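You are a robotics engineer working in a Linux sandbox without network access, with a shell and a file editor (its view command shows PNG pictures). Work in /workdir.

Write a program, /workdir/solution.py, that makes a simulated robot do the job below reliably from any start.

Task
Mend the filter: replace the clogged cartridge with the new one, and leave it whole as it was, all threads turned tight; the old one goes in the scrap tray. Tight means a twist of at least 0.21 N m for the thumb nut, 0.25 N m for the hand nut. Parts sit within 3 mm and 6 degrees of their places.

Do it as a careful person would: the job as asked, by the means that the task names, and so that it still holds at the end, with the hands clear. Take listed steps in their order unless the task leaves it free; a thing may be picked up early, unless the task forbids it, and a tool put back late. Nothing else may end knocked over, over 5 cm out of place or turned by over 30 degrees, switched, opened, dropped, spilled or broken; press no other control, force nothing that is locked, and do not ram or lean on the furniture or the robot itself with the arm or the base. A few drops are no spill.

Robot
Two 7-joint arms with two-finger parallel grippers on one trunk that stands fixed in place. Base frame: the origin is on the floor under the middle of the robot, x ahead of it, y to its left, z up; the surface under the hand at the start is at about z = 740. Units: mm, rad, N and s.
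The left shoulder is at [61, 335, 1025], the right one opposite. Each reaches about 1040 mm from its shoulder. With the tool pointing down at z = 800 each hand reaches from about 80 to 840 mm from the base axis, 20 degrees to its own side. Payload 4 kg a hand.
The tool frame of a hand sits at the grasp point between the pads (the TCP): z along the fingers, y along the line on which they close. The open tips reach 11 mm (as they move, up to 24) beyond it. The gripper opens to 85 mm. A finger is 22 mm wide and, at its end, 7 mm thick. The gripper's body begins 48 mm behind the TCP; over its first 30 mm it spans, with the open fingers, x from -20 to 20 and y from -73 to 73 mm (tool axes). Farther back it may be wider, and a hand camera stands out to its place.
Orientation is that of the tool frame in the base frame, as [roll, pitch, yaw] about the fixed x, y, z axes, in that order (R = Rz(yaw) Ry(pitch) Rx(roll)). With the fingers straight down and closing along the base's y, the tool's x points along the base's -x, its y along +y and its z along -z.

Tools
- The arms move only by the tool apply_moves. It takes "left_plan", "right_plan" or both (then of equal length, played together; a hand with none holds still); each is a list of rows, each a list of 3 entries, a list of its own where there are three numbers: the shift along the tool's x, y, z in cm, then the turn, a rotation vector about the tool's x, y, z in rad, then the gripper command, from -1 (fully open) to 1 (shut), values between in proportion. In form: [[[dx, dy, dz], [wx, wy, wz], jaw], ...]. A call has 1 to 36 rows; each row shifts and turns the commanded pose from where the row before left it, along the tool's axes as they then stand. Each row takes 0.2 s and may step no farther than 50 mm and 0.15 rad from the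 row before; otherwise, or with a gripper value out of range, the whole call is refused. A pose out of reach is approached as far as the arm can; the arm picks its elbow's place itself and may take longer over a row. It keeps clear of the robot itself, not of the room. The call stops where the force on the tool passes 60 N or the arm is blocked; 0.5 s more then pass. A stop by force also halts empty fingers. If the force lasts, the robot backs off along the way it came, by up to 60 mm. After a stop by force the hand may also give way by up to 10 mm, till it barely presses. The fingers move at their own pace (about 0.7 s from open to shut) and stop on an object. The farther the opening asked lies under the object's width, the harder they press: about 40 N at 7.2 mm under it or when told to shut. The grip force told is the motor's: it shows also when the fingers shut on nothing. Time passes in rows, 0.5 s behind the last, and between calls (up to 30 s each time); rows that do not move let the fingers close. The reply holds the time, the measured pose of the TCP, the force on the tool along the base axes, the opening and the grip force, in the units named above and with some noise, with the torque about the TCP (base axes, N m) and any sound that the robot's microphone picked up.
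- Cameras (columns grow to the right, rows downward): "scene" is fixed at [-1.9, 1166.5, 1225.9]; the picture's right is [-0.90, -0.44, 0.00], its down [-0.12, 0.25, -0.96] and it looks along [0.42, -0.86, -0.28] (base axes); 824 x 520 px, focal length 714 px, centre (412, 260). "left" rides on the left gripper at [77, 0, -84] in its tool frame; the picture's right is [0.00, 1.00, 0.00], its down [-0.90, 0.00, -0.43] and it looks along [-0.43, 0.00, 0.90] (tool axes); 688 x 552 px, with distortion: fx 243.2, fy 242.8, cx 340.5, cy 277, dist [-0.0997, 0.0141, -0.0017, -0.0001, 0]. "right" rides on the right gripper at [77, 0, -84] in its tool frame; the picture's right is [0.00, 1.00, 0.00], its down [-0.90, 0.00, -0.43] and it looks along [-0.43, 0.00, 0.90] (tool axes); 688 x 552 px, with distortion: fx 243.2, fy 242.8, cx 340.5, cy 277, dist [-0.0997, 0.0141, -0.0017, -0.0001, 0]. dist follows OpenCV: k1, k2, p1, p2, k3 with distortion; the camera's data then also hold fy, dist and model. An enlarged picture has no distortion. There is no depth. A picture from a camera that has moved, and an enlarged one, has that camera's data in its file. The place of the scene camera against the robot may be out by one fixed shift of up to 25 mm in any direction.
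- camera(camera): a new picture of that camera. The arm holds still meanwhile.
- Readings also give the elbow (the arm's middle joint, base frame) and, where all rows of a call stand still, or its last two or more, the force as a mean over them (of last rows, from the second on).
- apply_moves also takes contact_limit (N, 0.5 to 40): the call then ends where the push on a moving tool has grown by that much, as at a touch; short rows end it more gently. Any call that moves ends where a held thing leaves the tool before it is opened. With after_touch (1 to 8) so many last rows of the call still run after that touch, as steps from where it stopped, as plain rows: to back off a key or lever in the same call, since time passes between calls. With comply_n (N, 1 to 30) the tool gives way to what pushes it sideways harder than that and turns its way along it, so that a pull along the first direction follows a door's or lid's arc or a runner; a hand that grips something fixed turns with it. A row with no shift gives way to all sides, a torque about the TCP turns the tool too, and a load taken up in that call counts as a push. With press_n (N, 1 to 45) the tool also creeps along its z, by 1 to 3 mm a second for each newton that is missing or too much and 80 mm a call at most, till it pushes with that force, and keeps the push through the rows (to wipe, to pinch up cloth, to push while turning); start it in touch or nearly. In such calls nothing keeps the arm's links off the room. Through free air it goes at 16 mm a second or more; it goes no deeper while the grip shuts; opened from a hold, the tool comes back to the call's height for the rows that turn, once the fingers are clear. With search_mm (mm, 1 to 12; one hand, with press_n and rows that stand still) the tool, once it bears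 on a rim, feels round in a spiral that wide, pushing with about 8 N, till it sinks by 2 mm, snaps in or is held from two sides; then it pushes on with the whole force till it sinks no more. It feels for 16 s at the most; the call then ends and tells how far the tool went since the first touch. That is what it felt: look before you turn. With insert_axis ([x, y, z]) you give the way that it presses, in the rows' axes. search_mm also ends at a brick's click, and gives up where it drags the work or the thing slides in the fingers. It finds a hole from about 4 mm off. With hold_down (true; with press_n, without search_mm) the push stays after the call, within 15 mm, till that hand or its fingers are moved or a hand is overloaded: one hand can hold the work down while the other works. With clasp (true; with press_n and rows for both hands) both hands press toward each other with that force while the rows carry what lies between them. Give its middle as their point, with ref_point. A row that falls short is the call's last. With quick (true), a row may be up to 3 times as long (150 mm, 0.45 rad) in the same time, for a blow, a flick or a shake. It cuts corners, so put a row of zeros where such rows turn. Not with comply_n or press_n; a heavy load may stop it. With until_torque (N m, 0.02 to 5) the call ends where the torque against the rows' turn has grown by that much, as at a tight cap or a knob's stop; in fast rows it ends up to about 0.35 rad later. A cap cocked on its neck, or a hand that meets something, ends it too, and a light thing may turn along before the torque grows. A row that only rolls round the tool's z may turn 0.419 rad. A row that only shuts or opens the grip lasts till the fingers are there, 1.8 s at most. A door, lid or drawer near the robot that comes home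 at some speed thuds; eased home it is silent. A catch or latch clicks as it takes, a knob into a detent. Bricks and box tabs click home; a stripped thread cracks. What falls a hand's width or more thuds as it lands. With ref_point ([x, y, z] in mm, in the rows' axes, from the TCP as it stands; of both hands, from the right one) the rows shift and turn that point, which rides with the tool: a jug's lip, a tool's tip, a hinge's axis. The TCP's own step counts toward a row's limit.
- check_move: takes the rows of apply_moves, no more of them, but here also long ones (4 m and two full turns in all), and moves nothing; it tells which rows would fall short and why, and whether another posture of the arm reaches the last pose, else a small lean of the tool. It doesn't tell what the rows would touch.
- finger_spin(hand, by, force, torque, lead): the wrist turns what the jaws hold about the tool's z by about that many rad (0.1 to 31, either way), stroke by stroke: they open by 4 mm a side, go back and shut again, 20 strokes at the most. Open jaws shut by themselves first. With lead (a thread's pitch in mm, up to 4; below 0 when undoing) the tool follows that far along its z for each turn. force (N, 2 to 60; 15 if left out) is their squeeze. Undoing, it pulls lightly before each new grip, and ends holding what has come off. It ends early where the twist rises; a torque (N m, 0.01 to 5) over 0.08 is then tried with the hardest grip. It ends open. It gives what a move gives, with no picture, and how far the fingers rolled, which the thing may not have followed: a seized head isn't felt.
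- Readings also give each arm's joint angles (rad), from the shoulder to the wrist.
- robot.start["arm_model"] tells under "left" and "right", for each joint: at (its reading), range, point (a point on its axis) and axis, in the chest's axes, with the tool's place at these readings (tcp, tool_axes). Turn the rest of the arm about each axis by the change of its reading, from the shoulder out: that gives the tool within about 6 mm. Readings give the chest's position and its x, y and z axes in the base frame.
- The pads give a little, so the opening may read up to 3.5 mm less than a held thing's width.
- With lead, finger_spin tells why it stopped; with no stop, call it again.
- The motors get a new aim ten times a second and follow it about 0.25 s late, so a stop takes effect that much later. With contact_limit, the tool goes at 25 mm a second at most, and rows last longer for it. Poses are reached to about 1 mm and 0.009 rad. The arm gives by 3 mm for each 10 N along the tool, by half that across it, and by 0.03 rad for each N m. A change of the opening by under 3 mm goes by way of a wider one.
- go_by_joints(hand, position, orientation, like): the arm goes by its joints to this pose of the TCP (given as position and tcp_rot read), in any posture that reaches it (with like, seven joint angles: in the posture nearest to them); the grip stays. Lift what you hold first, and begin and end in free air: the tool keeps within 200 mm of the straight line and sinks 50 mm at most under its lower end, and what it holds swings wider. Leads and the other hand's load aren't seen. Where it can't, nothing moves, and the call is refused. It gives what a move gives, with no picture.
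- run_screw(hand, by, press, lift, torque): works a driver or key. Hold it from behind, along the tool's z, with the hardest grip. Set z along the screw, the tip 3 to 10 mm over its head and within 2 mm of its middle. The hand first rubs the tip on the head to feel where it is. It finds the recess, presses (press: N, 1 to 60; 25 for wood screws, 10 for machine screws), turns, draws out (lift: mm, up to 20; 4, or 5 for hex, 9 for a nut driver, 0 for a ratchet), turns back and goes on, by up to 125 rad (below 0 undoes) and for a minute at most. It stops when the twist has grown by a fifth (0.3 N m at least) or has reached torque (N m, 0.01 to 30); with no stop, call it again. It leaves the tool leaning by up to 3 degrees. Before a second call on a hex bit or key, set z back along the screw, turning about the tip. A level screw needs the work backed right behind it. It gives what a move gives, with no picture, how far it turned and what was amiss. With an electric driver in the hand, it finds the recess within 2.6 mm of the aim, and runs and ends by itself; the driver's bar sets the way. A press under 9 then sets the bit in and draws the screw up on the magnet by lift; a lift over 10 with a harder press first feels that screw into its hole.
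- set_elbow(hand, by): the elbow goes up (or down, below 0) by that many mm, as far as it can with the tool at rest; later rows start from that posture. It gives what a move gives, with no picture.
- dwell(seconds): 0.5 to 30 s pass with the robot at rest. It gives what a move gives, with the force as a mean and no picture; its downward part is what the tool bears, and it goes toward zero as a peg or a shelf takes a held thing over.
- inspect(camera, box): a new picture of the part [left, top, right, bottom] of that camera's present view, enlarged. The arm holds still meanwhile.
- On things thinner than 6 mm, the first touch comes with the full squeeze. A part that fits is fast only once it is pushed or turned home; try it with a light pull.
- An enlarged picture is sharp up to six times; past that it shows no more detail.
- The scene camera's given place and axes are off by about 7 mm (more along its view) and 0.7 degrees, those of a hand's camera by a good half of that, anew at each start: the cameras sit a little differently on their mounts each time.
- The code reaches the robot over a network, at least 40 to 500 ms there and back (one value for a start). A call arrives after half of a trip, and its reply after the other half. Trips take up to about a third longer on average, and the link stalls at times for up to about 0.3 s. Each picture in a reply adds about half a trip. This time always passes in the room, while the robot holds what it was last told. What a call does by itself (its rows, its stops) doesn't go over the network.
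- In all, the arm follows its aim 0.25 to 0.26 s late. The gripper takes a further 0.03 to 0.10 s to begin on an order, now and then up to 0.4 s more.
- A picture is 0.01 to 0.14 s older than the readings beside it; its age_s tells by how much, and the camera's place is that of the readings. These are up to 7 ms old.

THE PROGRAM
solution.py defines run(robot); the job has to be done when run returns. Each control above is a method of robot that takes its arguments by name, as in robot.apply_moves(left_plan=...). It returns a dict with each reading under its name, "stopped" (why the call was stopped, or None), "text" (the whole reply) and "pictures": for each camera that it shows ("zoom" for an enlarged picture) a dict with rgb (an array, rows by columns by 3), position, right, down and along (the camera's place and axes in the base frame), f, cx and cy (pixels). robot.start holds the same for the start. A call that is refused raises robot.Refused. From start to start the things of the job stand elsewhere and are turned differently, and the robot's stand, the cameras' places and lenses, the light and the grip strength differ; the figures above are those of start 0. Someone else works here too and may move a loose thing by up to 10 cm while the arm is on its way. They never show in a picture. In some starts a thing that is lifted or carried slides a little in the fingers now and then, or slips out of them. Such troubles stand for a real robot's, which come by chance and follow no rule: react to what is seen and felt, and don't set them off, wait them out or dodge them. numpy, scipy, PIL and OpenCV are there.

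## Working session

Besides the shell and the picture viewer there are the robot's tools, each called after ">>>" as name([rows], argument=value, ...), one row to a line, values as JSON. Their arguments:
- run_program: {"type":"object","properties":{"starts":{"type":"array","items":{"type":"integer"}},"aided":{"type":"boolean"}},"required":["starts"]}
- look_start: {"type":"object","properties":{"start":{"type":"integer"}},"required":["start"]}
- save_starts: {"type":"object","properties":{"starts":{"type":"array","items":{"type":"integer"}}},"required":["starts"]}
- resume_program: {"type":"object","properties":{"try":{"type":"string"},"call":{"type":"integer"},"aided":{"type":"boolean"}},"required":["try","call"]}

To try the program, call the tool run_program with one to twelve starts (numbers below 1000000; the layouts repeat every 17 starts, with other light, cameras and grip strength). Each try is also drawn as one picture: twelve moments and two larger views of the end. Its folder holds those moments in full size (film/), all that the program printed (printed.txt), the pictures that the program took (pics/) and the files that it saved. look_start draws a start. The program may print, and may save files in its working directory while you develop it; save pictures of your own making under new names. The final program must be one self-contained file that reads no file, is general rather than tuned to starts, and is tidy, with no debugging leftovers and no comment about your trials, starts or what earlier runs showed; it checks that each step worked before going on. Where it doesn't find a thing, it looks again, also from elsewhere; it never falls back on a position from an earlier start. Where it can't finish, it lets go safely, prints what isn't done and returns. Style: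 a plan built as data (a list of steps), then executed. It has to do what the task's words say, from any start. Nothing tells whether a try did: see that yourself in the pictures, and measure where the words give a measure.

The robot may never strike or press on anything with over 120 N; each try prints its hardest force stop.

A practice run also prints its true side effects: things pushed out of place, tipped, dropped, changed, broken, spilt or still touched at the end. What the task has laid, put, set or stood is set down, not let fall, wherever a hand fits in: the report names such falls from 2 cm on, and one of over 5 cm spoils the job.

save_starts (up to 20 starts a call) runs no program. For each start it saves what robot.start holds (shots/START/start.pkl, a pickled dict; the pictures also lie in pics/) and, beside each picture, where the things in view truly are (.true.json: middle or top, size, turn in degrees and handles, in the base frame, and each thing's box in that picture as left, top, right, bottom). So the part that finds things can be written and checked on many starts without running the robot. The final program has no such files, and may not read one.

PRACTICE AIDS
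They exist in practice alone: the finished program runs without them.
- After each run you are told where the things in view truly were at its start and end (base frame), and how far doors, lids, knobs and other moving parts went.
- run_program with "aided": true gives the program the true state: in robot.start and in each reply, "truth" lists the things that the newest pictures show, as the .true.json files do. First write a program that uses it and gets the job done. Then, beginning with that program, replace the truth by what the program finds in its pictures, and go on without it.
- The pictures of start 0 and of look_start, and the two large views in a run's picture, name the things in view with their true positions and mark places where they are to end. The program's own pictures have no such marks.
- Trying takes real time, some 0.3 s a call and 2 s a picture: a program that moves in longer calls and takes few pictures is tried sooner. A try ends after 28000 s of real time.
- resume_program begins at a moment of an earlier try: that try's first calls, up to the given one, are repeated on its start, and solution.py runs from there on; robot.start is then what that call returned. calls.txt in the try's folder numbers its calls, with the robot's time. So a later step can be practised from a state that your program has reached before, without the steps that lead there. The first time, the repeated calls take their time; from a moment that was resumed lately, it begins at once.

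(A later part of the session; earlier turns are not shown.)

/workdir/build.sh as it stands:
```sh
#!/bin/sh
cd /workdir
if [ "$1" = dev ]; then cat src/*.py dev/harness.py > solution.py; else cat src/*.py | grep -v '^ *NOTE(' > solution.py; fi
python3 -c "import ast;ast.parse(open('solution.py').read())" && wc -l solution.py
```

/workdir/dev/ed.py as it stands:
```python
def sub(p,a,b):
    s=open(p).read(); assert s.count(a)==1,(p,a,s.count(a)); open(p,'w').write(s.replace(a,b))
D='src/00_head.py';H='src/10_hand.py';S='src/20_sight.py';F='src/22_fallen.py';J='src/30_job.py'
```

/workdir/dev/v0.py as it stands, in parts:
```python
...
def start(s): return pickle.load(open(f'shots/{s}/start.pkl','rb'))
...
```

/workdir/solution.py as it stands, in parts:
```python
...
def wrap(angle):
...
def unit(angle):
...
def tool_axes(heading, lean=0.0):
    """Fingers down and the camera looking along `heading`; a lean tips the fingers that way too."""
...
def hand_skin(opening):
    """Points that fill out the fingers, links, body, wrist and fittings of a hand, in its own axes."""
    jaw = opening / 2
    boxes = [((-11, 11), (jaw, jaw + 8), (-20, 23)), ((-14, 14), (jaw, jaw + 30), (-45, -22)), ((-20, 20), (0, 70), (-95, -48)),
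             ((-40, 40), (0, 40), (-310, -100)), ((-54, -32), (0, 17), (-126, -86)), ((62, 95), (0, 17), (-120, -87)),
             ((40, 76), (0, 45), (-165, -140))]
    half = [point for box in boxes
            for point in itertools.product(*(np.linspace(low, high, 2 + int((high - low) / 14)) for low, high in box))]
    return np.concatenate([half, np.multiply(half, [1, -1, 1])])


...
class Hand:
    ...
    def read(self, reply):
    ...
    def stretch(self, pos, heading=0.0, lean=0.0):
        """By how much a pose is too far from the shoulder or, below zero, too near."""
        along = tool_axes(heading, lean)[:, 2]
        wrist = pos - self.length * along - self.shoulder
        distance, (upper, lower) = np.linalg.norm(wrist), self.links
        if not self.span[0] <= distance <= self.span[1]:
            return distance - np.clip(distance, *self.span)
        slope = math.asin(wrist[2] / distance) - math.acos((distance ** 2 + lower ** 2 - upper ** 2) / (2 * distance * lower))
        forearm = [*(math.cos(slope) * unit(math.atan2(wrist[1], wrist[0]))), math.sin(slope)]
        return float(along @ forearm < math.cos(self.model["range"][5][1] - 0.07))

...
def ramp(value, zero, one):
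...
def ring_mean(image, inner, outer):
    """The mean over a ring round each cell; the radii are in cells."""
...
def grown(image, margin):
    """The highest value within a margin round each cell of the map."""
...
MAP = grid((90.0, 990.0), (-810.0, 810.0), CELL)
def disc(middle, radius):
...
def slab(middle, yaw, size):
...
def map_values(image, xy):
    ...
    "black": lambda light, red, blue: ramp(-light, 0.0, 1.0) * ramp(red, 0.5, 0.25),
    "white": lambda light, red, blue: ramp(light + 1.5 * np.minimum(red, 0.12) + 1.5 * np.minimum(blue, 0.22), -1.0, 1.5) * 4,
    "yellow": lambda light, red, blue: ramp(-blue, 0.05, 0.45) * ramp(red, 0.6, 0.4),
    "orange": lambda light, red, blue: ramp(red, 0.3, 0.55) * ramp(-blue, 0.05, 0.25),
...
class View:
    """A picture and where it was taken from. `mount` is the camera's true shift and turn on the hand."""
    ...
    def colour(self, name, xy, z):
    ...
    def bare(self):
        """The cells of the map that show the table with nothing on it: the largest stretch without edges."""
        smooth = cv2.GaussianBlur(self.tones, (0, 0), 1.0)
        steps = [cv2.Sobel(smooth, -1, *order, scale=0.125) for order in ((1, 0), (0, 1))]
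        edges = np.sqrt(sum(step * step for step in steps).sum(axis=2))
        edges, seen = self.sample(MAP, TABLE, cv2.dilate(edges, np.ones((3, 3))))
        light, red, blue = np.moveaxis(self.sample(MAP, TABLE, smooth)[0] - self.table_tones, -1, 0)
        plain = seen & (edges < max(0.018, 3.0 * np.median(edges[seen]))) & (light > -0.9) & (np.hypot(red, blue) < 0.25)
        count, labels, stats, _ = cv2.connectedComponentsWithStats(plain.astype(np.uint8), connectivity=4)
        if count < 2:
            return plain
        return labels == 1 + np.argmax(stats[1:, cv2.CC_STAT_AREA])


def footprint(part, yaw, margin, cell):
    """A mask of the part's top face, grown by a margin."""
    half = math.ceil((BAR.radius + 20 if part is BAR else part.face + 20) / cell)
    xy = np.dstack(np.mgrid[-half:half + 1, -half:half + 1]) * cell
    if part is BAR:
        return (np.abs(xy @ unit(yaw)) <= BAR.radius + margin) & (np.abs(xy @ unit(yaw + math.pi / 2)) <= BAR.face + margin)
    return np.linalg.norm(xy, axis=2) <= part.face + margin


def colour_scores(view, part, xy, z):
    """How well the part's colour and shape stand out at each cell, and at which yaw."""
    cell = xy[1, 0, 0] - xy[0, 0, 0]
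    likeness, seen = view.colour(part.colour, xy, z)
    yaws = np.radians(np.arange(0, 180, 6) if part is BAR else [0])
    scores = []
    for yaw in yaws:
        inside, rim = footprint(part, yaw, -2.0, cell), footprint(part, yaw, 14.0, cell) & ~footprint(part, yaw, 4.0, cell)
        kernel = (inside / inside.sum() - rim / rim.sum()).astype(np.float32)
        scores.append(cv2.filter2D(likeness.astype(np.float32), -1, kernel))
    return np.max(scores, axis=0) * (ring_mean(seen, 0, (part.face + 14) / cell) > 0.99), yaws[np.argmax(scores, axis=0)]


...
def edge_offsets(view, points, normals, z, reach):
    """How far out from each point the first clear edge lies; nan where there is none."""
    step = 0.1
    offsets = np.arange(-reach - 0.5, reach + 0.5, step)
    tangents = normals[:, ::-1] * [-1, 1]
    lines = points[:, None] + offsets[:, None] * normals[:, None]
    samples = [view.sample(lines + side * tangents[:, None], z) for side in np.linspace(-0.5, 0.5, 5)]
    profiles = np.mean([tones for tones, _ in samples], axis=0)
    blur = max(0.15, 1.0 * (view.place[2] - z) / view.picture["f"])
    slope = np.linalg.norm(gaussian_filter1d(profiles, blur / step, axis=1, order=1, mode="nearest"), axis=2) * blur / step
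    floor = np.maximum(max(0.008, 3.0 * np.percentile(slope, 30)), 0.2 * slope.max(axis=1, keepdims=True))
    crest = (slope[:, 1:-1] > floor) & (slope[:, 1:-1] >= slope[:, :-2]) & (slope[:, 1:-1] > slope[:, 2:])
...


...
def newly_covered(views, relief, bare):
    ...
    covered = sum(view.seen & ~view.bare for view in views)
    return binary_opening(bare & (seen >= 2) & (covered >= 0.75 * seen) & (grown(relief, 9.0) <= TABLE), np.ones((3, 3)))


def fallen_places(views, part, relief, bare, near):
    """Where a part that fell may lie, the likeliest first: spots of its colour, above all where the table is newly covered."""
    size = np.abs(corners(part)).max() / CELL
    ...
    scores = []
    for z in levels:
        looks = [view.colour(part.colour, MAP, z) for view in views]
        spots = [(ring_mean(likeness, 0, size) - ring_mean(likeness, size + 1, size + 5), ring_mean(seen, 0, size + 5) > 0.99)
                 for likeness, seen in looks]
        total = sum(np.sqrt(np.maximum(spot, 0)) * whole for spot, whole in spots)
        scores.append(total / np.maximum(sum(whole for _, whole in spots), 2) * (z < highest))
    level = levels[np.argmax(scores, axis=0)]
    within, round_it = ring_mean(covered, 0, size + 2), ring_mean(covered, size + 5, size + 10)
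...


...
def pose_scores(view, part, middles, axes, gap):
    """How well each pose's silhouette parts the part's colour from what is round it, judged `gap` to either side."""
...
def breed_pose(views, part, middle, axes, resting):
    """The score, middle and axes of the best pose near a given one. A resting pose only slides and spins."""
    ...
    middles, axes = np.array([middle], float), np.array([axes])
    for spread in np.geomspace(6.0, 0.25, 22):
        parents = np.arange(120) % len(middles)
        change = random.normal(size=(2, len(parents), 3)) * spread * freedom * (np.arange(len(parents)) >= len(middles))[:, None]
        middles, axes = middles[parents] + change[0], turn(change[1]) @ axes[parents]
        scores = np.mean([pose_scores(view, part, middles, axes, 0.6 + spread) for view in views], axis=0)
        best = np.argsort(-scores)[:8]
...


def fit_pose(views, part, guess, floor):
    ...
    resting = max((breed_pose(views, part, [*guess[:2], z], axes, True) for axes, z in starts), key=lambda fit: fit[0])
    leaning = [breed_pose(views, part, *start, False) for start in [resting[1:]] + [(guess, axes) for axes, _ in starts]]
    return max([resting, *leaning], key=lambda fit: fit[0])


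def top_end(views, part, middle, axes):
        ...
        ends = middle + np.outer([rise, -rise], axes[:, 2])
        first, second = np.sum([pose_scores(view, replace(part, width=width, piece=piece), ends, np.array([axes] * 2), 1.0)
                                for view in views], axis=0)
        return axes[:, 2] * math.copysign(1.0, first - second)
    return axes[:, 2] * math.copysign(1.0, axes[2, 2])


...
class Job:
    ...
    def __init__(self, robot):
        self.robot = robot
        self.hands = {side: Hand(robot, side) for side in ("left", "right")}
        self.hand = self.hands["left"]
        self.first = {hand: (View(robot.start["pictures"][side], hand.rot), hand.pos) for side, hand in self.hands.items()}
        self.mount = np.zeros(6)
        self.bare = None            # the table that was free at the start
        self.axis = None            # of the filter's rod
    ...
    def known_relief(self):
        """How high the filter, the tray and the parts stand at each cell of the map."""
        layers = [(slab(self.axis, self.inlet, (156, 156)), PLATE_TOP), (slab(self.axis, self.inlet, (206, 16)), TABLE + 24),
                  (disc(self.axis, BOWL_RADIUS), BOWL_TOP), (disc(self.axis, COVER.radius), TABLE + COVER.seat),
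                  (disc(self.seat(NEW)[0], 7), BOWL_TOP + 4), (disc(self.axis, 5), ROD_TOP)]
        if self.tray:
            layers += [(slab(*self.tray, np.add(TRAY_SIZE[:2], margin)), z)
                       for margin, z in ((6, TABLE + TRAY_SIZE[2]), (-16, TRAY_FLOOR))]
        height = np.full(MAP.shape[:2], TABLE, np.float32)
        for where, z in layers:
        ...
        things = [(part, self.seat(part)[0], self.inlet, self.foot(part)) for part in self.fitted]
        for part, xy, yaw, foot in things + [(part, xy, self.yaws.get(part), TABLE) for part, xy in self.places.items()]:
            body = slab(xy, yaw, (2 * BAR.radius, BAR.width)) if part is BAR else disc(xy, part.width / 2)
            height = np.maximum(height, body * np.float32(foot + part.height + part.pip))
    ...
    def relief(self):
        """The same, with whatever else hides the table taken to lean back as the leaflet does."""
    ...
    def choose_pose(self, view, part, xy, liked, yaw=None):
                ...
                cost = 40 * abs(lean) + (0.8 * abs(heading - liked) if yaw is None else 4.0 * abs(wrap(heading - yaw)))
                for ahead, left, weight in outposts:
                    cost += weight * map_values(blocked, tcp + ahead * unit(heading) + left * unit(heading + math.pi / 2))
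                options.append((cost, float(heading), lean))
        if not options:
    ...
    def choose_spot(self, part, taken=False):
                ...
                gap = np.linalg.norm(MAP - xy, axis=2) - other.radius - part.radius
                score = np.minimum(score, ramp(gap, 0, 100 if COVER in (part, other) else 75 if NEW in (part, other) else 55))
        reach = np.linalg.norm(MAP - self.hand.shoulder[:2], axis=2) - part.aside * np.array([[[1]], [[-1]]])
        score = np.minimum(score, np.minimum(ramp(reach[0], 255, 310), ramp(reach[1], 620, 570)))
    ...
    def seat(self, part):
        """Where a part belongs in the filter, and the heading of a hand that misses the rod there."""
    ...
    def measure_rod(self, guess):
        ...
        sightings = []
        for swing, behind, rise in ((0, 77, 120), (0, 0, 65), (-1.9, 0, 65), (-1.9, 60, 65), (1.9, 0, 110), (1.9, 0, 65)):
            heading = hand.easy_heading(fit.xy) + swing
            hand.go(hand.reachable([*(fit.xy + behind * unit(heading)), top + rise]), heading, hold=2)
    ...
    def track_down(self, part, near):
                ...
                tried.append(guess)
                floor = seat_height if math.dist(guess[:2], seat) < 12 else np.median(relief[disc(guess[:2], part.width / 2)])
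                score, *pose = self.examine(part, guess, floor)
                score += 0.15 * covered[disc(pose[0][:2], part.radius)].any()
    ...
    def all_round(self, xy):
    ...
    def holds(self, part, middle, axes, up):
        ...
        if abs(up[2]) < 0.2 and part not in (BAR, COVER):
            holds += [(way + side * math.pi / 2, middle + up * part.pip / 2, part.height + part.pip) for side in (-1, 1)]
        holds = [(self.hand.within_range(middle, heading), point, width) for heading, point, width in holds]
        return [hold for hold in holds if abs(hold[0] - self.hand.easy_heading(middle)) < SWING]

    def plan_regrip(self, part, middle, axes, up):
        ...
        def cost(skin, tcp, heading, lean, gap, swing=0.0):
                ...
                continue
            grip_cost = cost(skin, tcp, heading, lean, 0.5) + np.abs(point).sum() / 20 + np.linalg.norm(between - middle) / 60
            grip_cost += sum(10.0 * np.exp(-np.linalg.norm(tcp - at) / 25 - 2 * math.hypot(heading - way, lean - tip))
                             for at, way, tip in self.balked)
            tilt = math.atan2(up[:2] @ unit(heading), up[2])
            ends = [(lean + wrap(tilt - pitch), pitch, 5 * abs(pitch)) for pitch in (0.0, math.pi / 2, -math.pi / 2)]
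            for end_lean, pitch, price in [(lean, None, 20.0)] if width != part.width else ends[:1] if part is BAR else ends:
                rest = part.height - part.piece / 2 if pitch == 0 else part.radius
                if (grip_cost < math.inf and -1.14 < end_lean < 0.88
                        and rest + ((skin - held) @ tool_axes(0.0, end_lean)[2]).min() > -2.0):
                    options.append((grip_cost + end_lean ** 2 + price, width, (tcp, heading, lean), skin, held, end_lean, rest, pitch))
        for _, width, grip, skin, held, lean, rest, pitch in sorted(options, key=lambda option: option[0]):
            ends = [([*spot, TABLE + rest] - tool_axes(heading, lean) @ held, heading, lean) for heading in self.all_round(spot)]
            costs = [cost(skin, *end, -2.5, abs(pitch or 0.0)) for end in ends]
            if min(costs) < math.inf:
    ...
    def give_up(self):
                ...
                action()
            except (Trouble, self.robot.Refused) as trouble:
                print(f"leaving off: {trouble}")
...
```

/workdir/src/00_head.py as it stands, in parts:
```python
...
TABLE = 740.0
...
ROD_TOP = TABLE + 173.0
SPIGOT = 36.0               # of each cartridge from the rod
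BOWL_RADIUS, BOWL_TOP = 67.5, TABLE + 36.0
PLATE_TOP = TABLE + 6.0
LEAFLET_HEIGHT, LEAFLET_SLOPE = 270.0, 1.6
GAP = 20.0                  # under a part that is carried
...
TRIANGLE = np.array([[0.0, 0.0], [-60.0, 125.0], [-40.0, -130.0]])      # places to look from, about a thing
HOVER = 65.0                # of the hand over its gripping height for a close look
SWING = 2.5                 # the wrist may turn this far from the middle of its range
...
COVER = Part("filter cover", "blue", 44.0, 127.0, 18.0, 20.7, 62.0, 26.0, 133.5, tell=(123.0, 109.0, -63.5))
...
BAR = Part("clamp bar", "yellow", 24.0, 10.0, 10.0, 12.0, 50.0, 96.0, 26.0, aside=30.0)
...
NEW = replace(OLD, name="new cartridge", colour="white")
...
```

```bash
cd /workdir && cat > /tmp/e.py <<'E'
exec(open('dev/ed.py').read())
sub(H,'''    boxes = [((-11, 11), (jaw, jaw + 8), (-20, 23)), ((-14, 14), (jaw, jaw + 30), (-45, -22)), ((-20, 20), (0, 70), (-95, -48)),
             ((-40, 40), (0, 40), (-310, -100)), ((-54, -32), (0, 17), (-126, -86)), ((62, 95), (0, 17), (-120, -87)),
             ((40, 76), (0, 45), (-165, -140))]
    half = [point for box in boxes
            for point in itertools.product(*(np.linspace(low, high, 2 + int((high - low) / 14)) for low, high in box))]
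''','''    boxes = [((-11, 11), (jaw, jaw + 8), (-20, 23)), ((-14, 14), (jaw, jaw + 30), (-45, -22)),
             ((-20, 20), (0, 70), (-95, -48)), ((-40, 40), (0, 40), (-310, -100)), ((-54, -32), (0, 17), (-126, -86)),
             ((62, 95), (0, 17), (-120, -87)), ((40, 76), (0, 45), (-165, -140))]
    half = [point for box in boxes
            for point in itertools.product(*(np.linspace(low, high, 2 + int((high - low) / 14)) for low, high in box))]
''')
sub(H,'''        slope = math.asin(wrist[2] / distance) - math.acos((distance ** 2 + lower ** 2 - upper ** 2) / (2 * distance * lower))
''','''        at_wrist = math.acos((distance ** 2 + lower ** 2 - upper ** 2) / (2 * distance * lower))
        slope = math.asin(wrist[2] / distance) - at_wrist
''')
sub(S,'''    "white": lambda light, red, blue: ramp(light + 1.5 * np.minimum(red, 0.12) + 1.5 * np.minimum(blue, 0.22), -1.0, 1.5) * 4,
''','''    "white": lambda light, red, blue: 4 * ramp(light + 1.5 * (np.minimum(red, 0.12) + np.minimum(blue, 0.22)), -1, 1.5),
''')
sub(S,'''        plain = seen & (edges < max(0.018, 3.0 * np.median(edges[seen]))) & (light > -0.9) & (np.hypot(red, blue) < 0.25)
''','''        table_like = (light > -0.9) & (np.hypot(red, blue) < 0.25)
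        plain = seen & table_like & (edges < max(0.018, 3.0 * np.median(edges[seen])))
''')
sub(S,'''        return (np.abs(xy @ unit(yaw)) <= BAR.radius + margin) & (np.abs(xy @ unit(yaw + math.pi / 2)) <= BAR.face + margin)
''','''        along, across = np.abs(xy @ unit(yaw)), np.abs(xy @ unit(yaw + math.pi / 2))
        return (along <= BAR.radius + margin) & (across <= BAR.face + margin)
''')
sub(S,'''        inside, rim = footprint(part, yaw, -2.0, cell), footprint(part, yaw, 14.0, cell) & ~footprint(part, yaw, 4.0, cell)
''','''        inside = footprint(part, yaw, -2.0, cell)
        rim = footprint(part, yaw, 14.0, cell) & ~footprint(part, yaw, 4.0, cell)
''')
sub(S,'''    return np.max(scores, axis=0) * (ring_mean(seen, 0, (part.face + 14) / cell) > 0.99), yaws[np.argmax(scores, axis=0)]
''','''    whole = ring_mean(seen, 0, (part.face + 14) / cell) > 0.99
    return np.max(scores, axis=0) * whole, yaws[np.argmax(scores, axis=0)]
''')
sub(S,'''    blur = max(0.15, 1.0 * (view.place[2] - z) / view.picture["f"])
    slope = np.linalg.norm(gaussian_filter1d(profiles, blur / step, axis=1, order=1, mode="nearest"), axis=2) * blur / step
''','''    blur = max(0.15, (view.place[2] - z) / view.picture["f"]) / step
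    slope = np.linalg.norm(gaussian_filter1d(profiles, blur, axis=1, order=1, mode="nearest"), axis=2) * blur
''')
sub(F,'''    return binary_opening(bare & (seen >= 2) & (covered >= 0.75 * seen) & (grown(relief, 9.0) <= TABLE), np.ones((3, 3)))
''','''    free = bare & (grown(relief, 9.0) <= TABLE)
    return binary_opening(free & (seen >= 2) & (covered >= 0.75 * seen), np.ones((3, 3)))
''')
sub(F,'''"""Where a part that fell may lie, the likeliest first: spots of its colour, above all where the table is newly covered."""''','''"""Where a part that fell may lie, the likeliest first: spots of its colour, above all on newly covered table."""''')
sub(F,'''        looks = [view.colour(part.colour, MAP, z) for view in views]
        spots = [(ring_mean(likeness, 0, size) - ring_mean(likeness, size + 1, size + 5), ring_mean(seen, 0, size + 5) > 0.99)
                 for likeness, seen in looks]
        total = sum(np.sqrt(np.maximum(spot, 0)) * whole for spot, whole in spots)
        scores.append(total / np.maximum(sum(whole for _, whole in spots), 2) * (z < highest))
''','''        total, count = 0.0, 0
        for view in views:
            likeness, seen = view.colour(part.colour, MAP, z)
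            spot = ring_mean(likeness, 0, size) - ring_mean(likeness, size + 1, size + 5)
            whole = ring_mean(seen, 0, size + 5) > 0.99
            total, count = total + np.sqrt(np.maximum(spot, 0)) * whole, count + whole
        scores.append(total / np.maximum(count, 2) * (z < highest))
''')
sub(F,'''    for spread in np.geomspace(6.0, 0.25, 22):
        parents = np.arange(120) % len(middles)
        change = random.normal(size=(2, len(parents), 3)) * spread * freedom * (np.arange(len(parents)) >= len(middles))[:, None]
''','''    for spread in np.geomspace(6.0, 0.25, 22):
        parents = np.arange(120) % len(middles)
        change = random.normal(size=(2, len(parents), 3)) * spread * freedom
        change[:, :len(middles)] = 0.0
''')
sub(F,'''    leaning = [breed_pose(views, part, *start, False) for start in [resting[1:]] + [(guess, axes) for axes, _ in starts]]
''','''    starts = [resting[1:]] + [(guess, axes) for axes, _ in starts]
    leaning = [breed_pose(views, part, *start, False) for start in starts]
''')
sub(F,'''        first, second = np.sum([pose_scores(view, replace(part, width=width, piece=piece), ends, np.array([axes] * 2), 1.0)
                                for view in views], axis=0)
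''','''        other = replace(part, width=width, piece=piece)
        first, second = sum(pose_scores(view, other, ends, np.array([axes] * 2), 1.0) for view in views)
''')
sub(J,'''        self.first = {hand: (View(robot.start["pictures"][side], hand.rot), hand.pos) for side, hand in self.hands.items()}
''','''        self.first = {hand: (View(robot.start["pictures"][side], hand.rot), hand.pos)
                      for side, hand in self.hands.items()}      # the first picture of each hand, and where its TCP was
''')
sub(J,'''        layers = [(slab(self.axis, self.inlet, (156, 156)), PLATE_TOP), (slab(self.axis, self.inlet, (206, 16)), TABLE + 24),
                  (disc(self.axis, BOWL_RADIUS), BOWL_TOP), (disc(self.axis, COVER.radius), TABLE + COVER.seat),
                  (disc(self.seat(NEW)[0], 7), BOWL_TOP + 4), (disc(self.axis, 5), ROD_TOP)]
''','''        layers = [(slab(self.axis, self.inlet, (156, 156)), PLATE_TOP),
                  (slab(self.axis, self.inlet, (206, 16)), PIPE_TOP),
                  (disc(self.axis, BOWL_RADIUS), BOWL_TOP),
                  (disc(self.axis, COVER.radius), TABLE + COVER.seat),
                  (disc(self.seat(NEW)[0], 7), SPIGOT_TOP),
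                  (disc(self.axis, 5), ROD_TOP)]
''')
sub(D,'''SPIGOT = 36.0               # of each cartridge from the rod
''','''SPIGOT = 36.0               # of each cartridge from the rod
SPIGOT_TOP = TABLE + 40.0
''')
sub(D,'''PLATE_TOP = TABLE + 6.0
''','''PLATE_TOP, PIPE_TOP = TABLE + 6.0, TABLE + 24.0
''')
sub(J,'''        for part, xy, yaw, foot in things + [(part, xy, self.yaws.get(part), TABLE) for part, xy in self.places.items()]:
''','''        things += [(part, xy, self.yaws.get(part), TABLE) for part, xy in self.places.items()]
        for part, xy, yaw, foot in things:
''')
sub(J,'''                for ahead, left, weight in outposts:
                    cost += weight * map_values(blocked, tcp + ahead * unit(heading) + left * unit(heading + math.pi / 2))
''','''                sides = np.array([unit(heading), unit(heading + math.pi / 2)])
                cost += sum(weight * map_values(blocked, tcp + offset @ sides) for *offset, weight in outposts)
''')
sub(J,'''                score = np.minimum(score, ramp(gap, 0, 100 if COVER in (part, other) else 75 if NEW in (part, other) else 55))
''','''                liked = 100 if COVER in (part, other) else 75 if NEW in (part, other) else 55
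                score = np.minimum(score, ramp(gap, 0, liked))
''')
sub(J,'''        for swing, behind, rise in ((0, 77, 120), (0, 0, 65), (-1.9, 0, 65), (-1.9, 60, 65), (1.9, 0, 110), (1.9, 0, 65)):
''','''        for swing, behind, rise in ROD_STANDS:
''')
sub(D,'''HOVER = 65.0 ''','''# Poses to look at the hand nut from: the wrist's swing, and the TCP's distance from the rod and height over the nut.
ROD_STANDS = ((0, 77, 120), (0, 0, 65), (-1.9, 0, 65), (-1.9, 60, 65), (1.9, 0, 110), (1.9, 0, 65))
HOVER = 65.0 ''')
sub(J,'''                floor = seat_height if math.dist(guess[:2], seat) < 12 else np.median(relief[disc(guess[:2], part.width / 2)])
''','''                on_seat = math.dist(guess[:2], seat) < 12
                floor = seat_height if on_seat else np.median(relief[disc(guess[:2], part.width / 2)])
''')
sub(J,'''            holds += [(way + side * math.pi / 2, middle + up * part.pip / 2, part.height + part.pip) for side in (-1, 1)]
''','''            holds += [(way + side * math.pi / 2, middle + up * part.pip / 2, part.height + part.pip)
                      for side in (-1, 1)]
''')
sub(J,'''            grip_cost = cost(skin, tcp, heading, lean, 0.5) + np.abs(point).sum() / 20 + np.linalg.norm(between - middle) / 60
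            grip_cost += sum(10.0 * np.exp(-np.linalg.norm(tcp - at) / 25 - 2 * math.hypot(heading - way, lean - tip))
                             for at, way, tip in self.balked)
            tilt = math.atan2(up[:2] @ unit(heading), up[2])
            ends = [(lean + wrap(tilt - pitch), pitch, 5 * abs(pitch)) for pitch in (0.0, math.pi / 2, -math.pi / 2)]
            for end_lean, pitch, price in [(lean, None, 20.0)] if width != part.width else ends[:1] if part is BAR else ends:
                rest = part.height - part.piece / 2 if pitch == 0 else part.radius
                if (grip_cost < math.inf and -1.14 < end_lean < 0.88
                        and rest + ((skin - held) @ tool_axes(0.0, end_lean)[2]).min() > -2.0):
                    options.append((grip_cost + end_lean ** 2 + price, width, (tcp, heading, lean), skin, held, end_lean, rest, pitch))
        for _, width, grip, skin, held, lean, rest, pitch in sorted(options, key=lambda option: option[0]):
            ends = [([*spot, TABLE + rest] - tool_axes(heading, lean) @ held, heading, lean) for heading in self.all_round(spot)]
''','''            grip = (tcp, heading, lean)
            grip_cost = cost(skin, *grip, 0.5) + np.abs(point).sum() / 20 + math.dist(between, middle) / 60
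            grip_cost += sum(10.0 * np.exp(-math.dist(tcp, at) / 25 - 2 * math.hypot(heading - way, lean - tip))
                             for at, way, tip in self.balked)
            if grip_cost == math.inf:
                continue
            tilt = math.atan2(up[:2] @ unit(heading), up[2])
            pitches = (0.0,) if part is BAR else (0.0, math.pi / 2, -math.pi / 2)
            ends = [(lean + wrap(tilt - pitch), pitch, 5 * abs(pitch)) for pitch in pitches]
            for end_lean, pitch, price in ends if width == part.width else [(lean, None, 20.0)]:
                rest = part.height - part.piece / 2 if pitch == 0 else part.radius
                if -1.14 < end_lean < 0.88 and rest + ((skin - held) @ tool_axes(0.0, end_lean)[2]).min() > -2.0:
                    options.append((grip_cost + end_lean ** 2 + price, width, grip, skin, held, end_lean, rest, pitch))
        for _, width, grip, skin, held, lean, rest, pitch in sorted(options, key=lambda option: option[0]):
            ends = [([*spot, TABLE + rest] - tool_axes(heading, lean) @ held, heading, lean)
                    for heading in self.all_round(spot)]
''')
E
cp -r src /tmp/src_pre_tidy; python3 /tmp/e.py && ./build.sh && awk 'length>120{print FNR": "$0}' solution.py; sed -n 15,42p src/00_head.py
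```

```text
1625 solution.py
from scipy.spatial.transform import Rotation

TABLE = 740.0
CELL = 3.0
ROD_TOP = TABLE + 173.0
SPIGOT = 36.0               # of each cartridge from the rod
SPIGOT_TOP = TABLE + 40.0
BOWL_RADIUS, BOWL_TOP = 67.5, TABLE + 36.0
PLATE_TOP, PIPE_TOP = TABLE + 6.0, TABLE + 24.0
LEAFLET_HEIGHT, LEAFLET_SLOPE = 270.0, 1.6
GAP = 20.0                  # under a part that is carried
CLEAR = ROD_TOP + GAP       # the foot of a part that is carried passes over everything at this height
TRAY_SIZE = (150.0, 120.0, 35.0)
TRAY_FLOOR = TABLE + 4.0
ATTEMPTS = 6
CAMERA_BEHIND = 77.0        # of the hand's camera behind the TCP
HIGH = TABLE + 305.0        # an empty hand passes over everything at this height
NEAREST = 270.0             # the camera keeps this far ahead of the trunk
TRIANGLE = np.array([[0.0, 0.0], [-60.0, 125.0], [-40.0, -130.0]])      # places to look from, about a thing
# Poses to look at the hand nut from: the wrist's swing, and the TCP's distance from the rod and height over the nut.
ROD_STANDS = ((0, 77, 120), (0, 0, 65), (-1.9, 0, 65), (-1.9, 60, 65), (1.9, 0, 110), (1.9, 0, 65))
HOVER = 65.0                # of the hand over its gripping height for a close look
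SWING = 2.5                 # the wrist may turn this far from the middle of its range
PULL = 2.8                  # a nut is lifted in such steps to feel whether its thread holds
FINGER_ROW = 290            # the fingers show below this row of a picture
STOWED_JOINTS = (0.0, -0.3, 0.0, 1.3, 0.0, 1.1)
```

```bash
cd /workdir && cat > dev/lint.py <<'E'
import ast,builtins,collections
src=open('solution.py').read();t=ast.parse(src)
loads=collections.Counter(n.id for n in ast.walk(t) if isinstance(n,ast.Name) and isinstance(n.ctx,ast.Load))
attrs=collections.Counter(n.attr for n in ast.walk(t) if isinstance(n,ast.Attribute) and isinstance(n.ctx,ast.Load))
strs={n.value for n in ast.walk(t) if isinstance(n,ast.Constant) and isinstance(n.value,str)}
top=set()
for n in t.body:
    if isinstance(n,(ast.Import,ast.ImportFrom)): top|={a.asname or a.name for a in n.names}
    elif isinstance(n,(ast.FunctionDef,ast.ClassDef)): top.add(n.name)
    elif isinstance(n,ast.Assign): top|={m.id for x in n.targets for m in ast.walk(x) if isinstance(m,ast.Name)}
print('unused top',[x for x in top if not loads[x]])
for c in t.body:
    if isinstance(c,ast.ClassDef):
        for f in c.body:
            if isinstance(f,ast.FunctionDef) and not attrs[f.name] and f.name not in strs and not f.name.startswith('__'): print('unused method',f.name)
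            if isinstance(f,ast.AnnAssign) and not attrs[f.target.id]: print('unused field',f.target.id)
print('unread attrs',{n.attr for n in ast.walk(t) if isinstance(n,ast.Attribute) and isinstance(n.ctx,ast.Store) and not attrs[n.attr]})
fs=[f for f in t.body if isinstance(f,ast.FunctionDef)]+[f for c in t.body if isinstance(c,ast.ClassDef) for f in c.body if isinstance(f,ast.FunctionDef)]
for f in fs:
    st={n.id for n in ast.walk(f) if isinstance(n,ast.Name) and isinstance(n.ctx,ast.Store)}|{a.arg for n in ast.walk(f) if isinstance(n,ast.arguments) for a in n.args+[x for x in(n.vararg,n.kwarg) if x]}|{n.name for n in ast.walk(f) if isinstance(n,(ast.FunctionDef,ast.ExceptHandler)) and n is not f and n.name}
    ld={n.id for n in ast.walk(f) if isinstance(n,ast.Name) and isinstance(n.ctx,ast.Load)}
    if st-ld-{'_','self'}: print(f.name,'unused',st-ld-{'_','self'})
    if ld-st-top-set(dir(builtins)): print(f.name,'UNDEFINED',ld-st-top-set(dir(builtins)))
E
python3 dev/lint.py; python3 -c "
import pickle
B=pickle.load(open('/tmp/sbench.pkl','rb'));print({b['T']['filter head'][0][2] for b in B})"; grep -n '#' solution.py | sed -n 1,200p | cut -c1-150 | tail -32
```

```text
unused top ['run']
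unread attrs set()
{np.float64(827.0)}
51:    radius: float           # of the room it takes up
52:    seat: float             # of its foot over the table, in the filter
53:    grip: float             # of the TCP over its foot
54:    aside: float = 0.0      # of its middle ahead of the TCP, so that the hand misses the rod
55:    lead: float = 0.0       # of its thread
56:    travel: float = 0.0     # along its thread, from tight to free
57:    twist: float = 0.0      # that it is turned tight with
58:    free: float = CLEAR     # the height of its foot from which it can leave the filter sideways
59:    mark: float = 0.0       # radius of a ring that only its underside shows
60:    pip: float = 0.0        # stands up from its top face by this much
61:    tell: tuple = ()        # width, height and rise of another piece, which tells its top end from its foot
89:# ---------------------------------------------------------------- the arms
302:# ---------------------------------------------------------------- seeing
350:# How much a spot looks like a colour, from its brightness and its redness and blueness against the table's.
561:    swell: float            # how much farther out the edge lies than it should
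562:    share: float            # of the outline that agrees
633:# ---------------------------------------------------------------- seeing a part that fell
749:# ---------------------------------------------------------------- the job
759:                      for side, hand in self.hands.items()}      # the first picture of each hand, and where its TCP was
761:        self.bare = None            # the table that was free at the start
762:        self.axis = None            # of the filter's rod
763:        self.inlet = 0.0            # the way from the rod to the cartridge that is changed
766:        self.raised = {HAND_NUT: 0.0, THUMB_NUT: 0.0}    # over their seats
767:        self.places = {}            # of the parts that stand on the table
769:        self.spots = {}             # kept free for parts to be put on
771:        self.balked = []            # poses of the hand in which a fallen part could not be taken
774:    # ------------------------------------------------------------ looking
902:    # ------------------------------------------------------------ finding the way
1025:    # ------------------------------------------------------------ gripping and letting go
1116:    # ------------------------------------------------------------ at the filter
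1198:    # ------------------------------------------------------------ the steps
1374:    # ------------------------------------------------------------ when a step fails
```

```bash
cd /workdir && cat > /tmp/e.py <<'E'
exec(open('dev/ed.py').read())
s=open(J).read()
s=s.replace('except (Trouble, self.robot.Refused) as trouble:','except self.faults as trouble:')
open(J,'w').write(s)
sub(J,'''        self.robot = robot
''','''        self.robot = robot
        self.faults = (Trouble, robot.Refused, ValueError)      # the last where a fit has nothing to go by
''')
E
python3 /tmp/e.py && ./build.sh && python3 dev/lint.py && cp solution.py /tmp/solution_u1.py
```

```text
1626 solution.py
unused top ['run']
unread attrs set()
```

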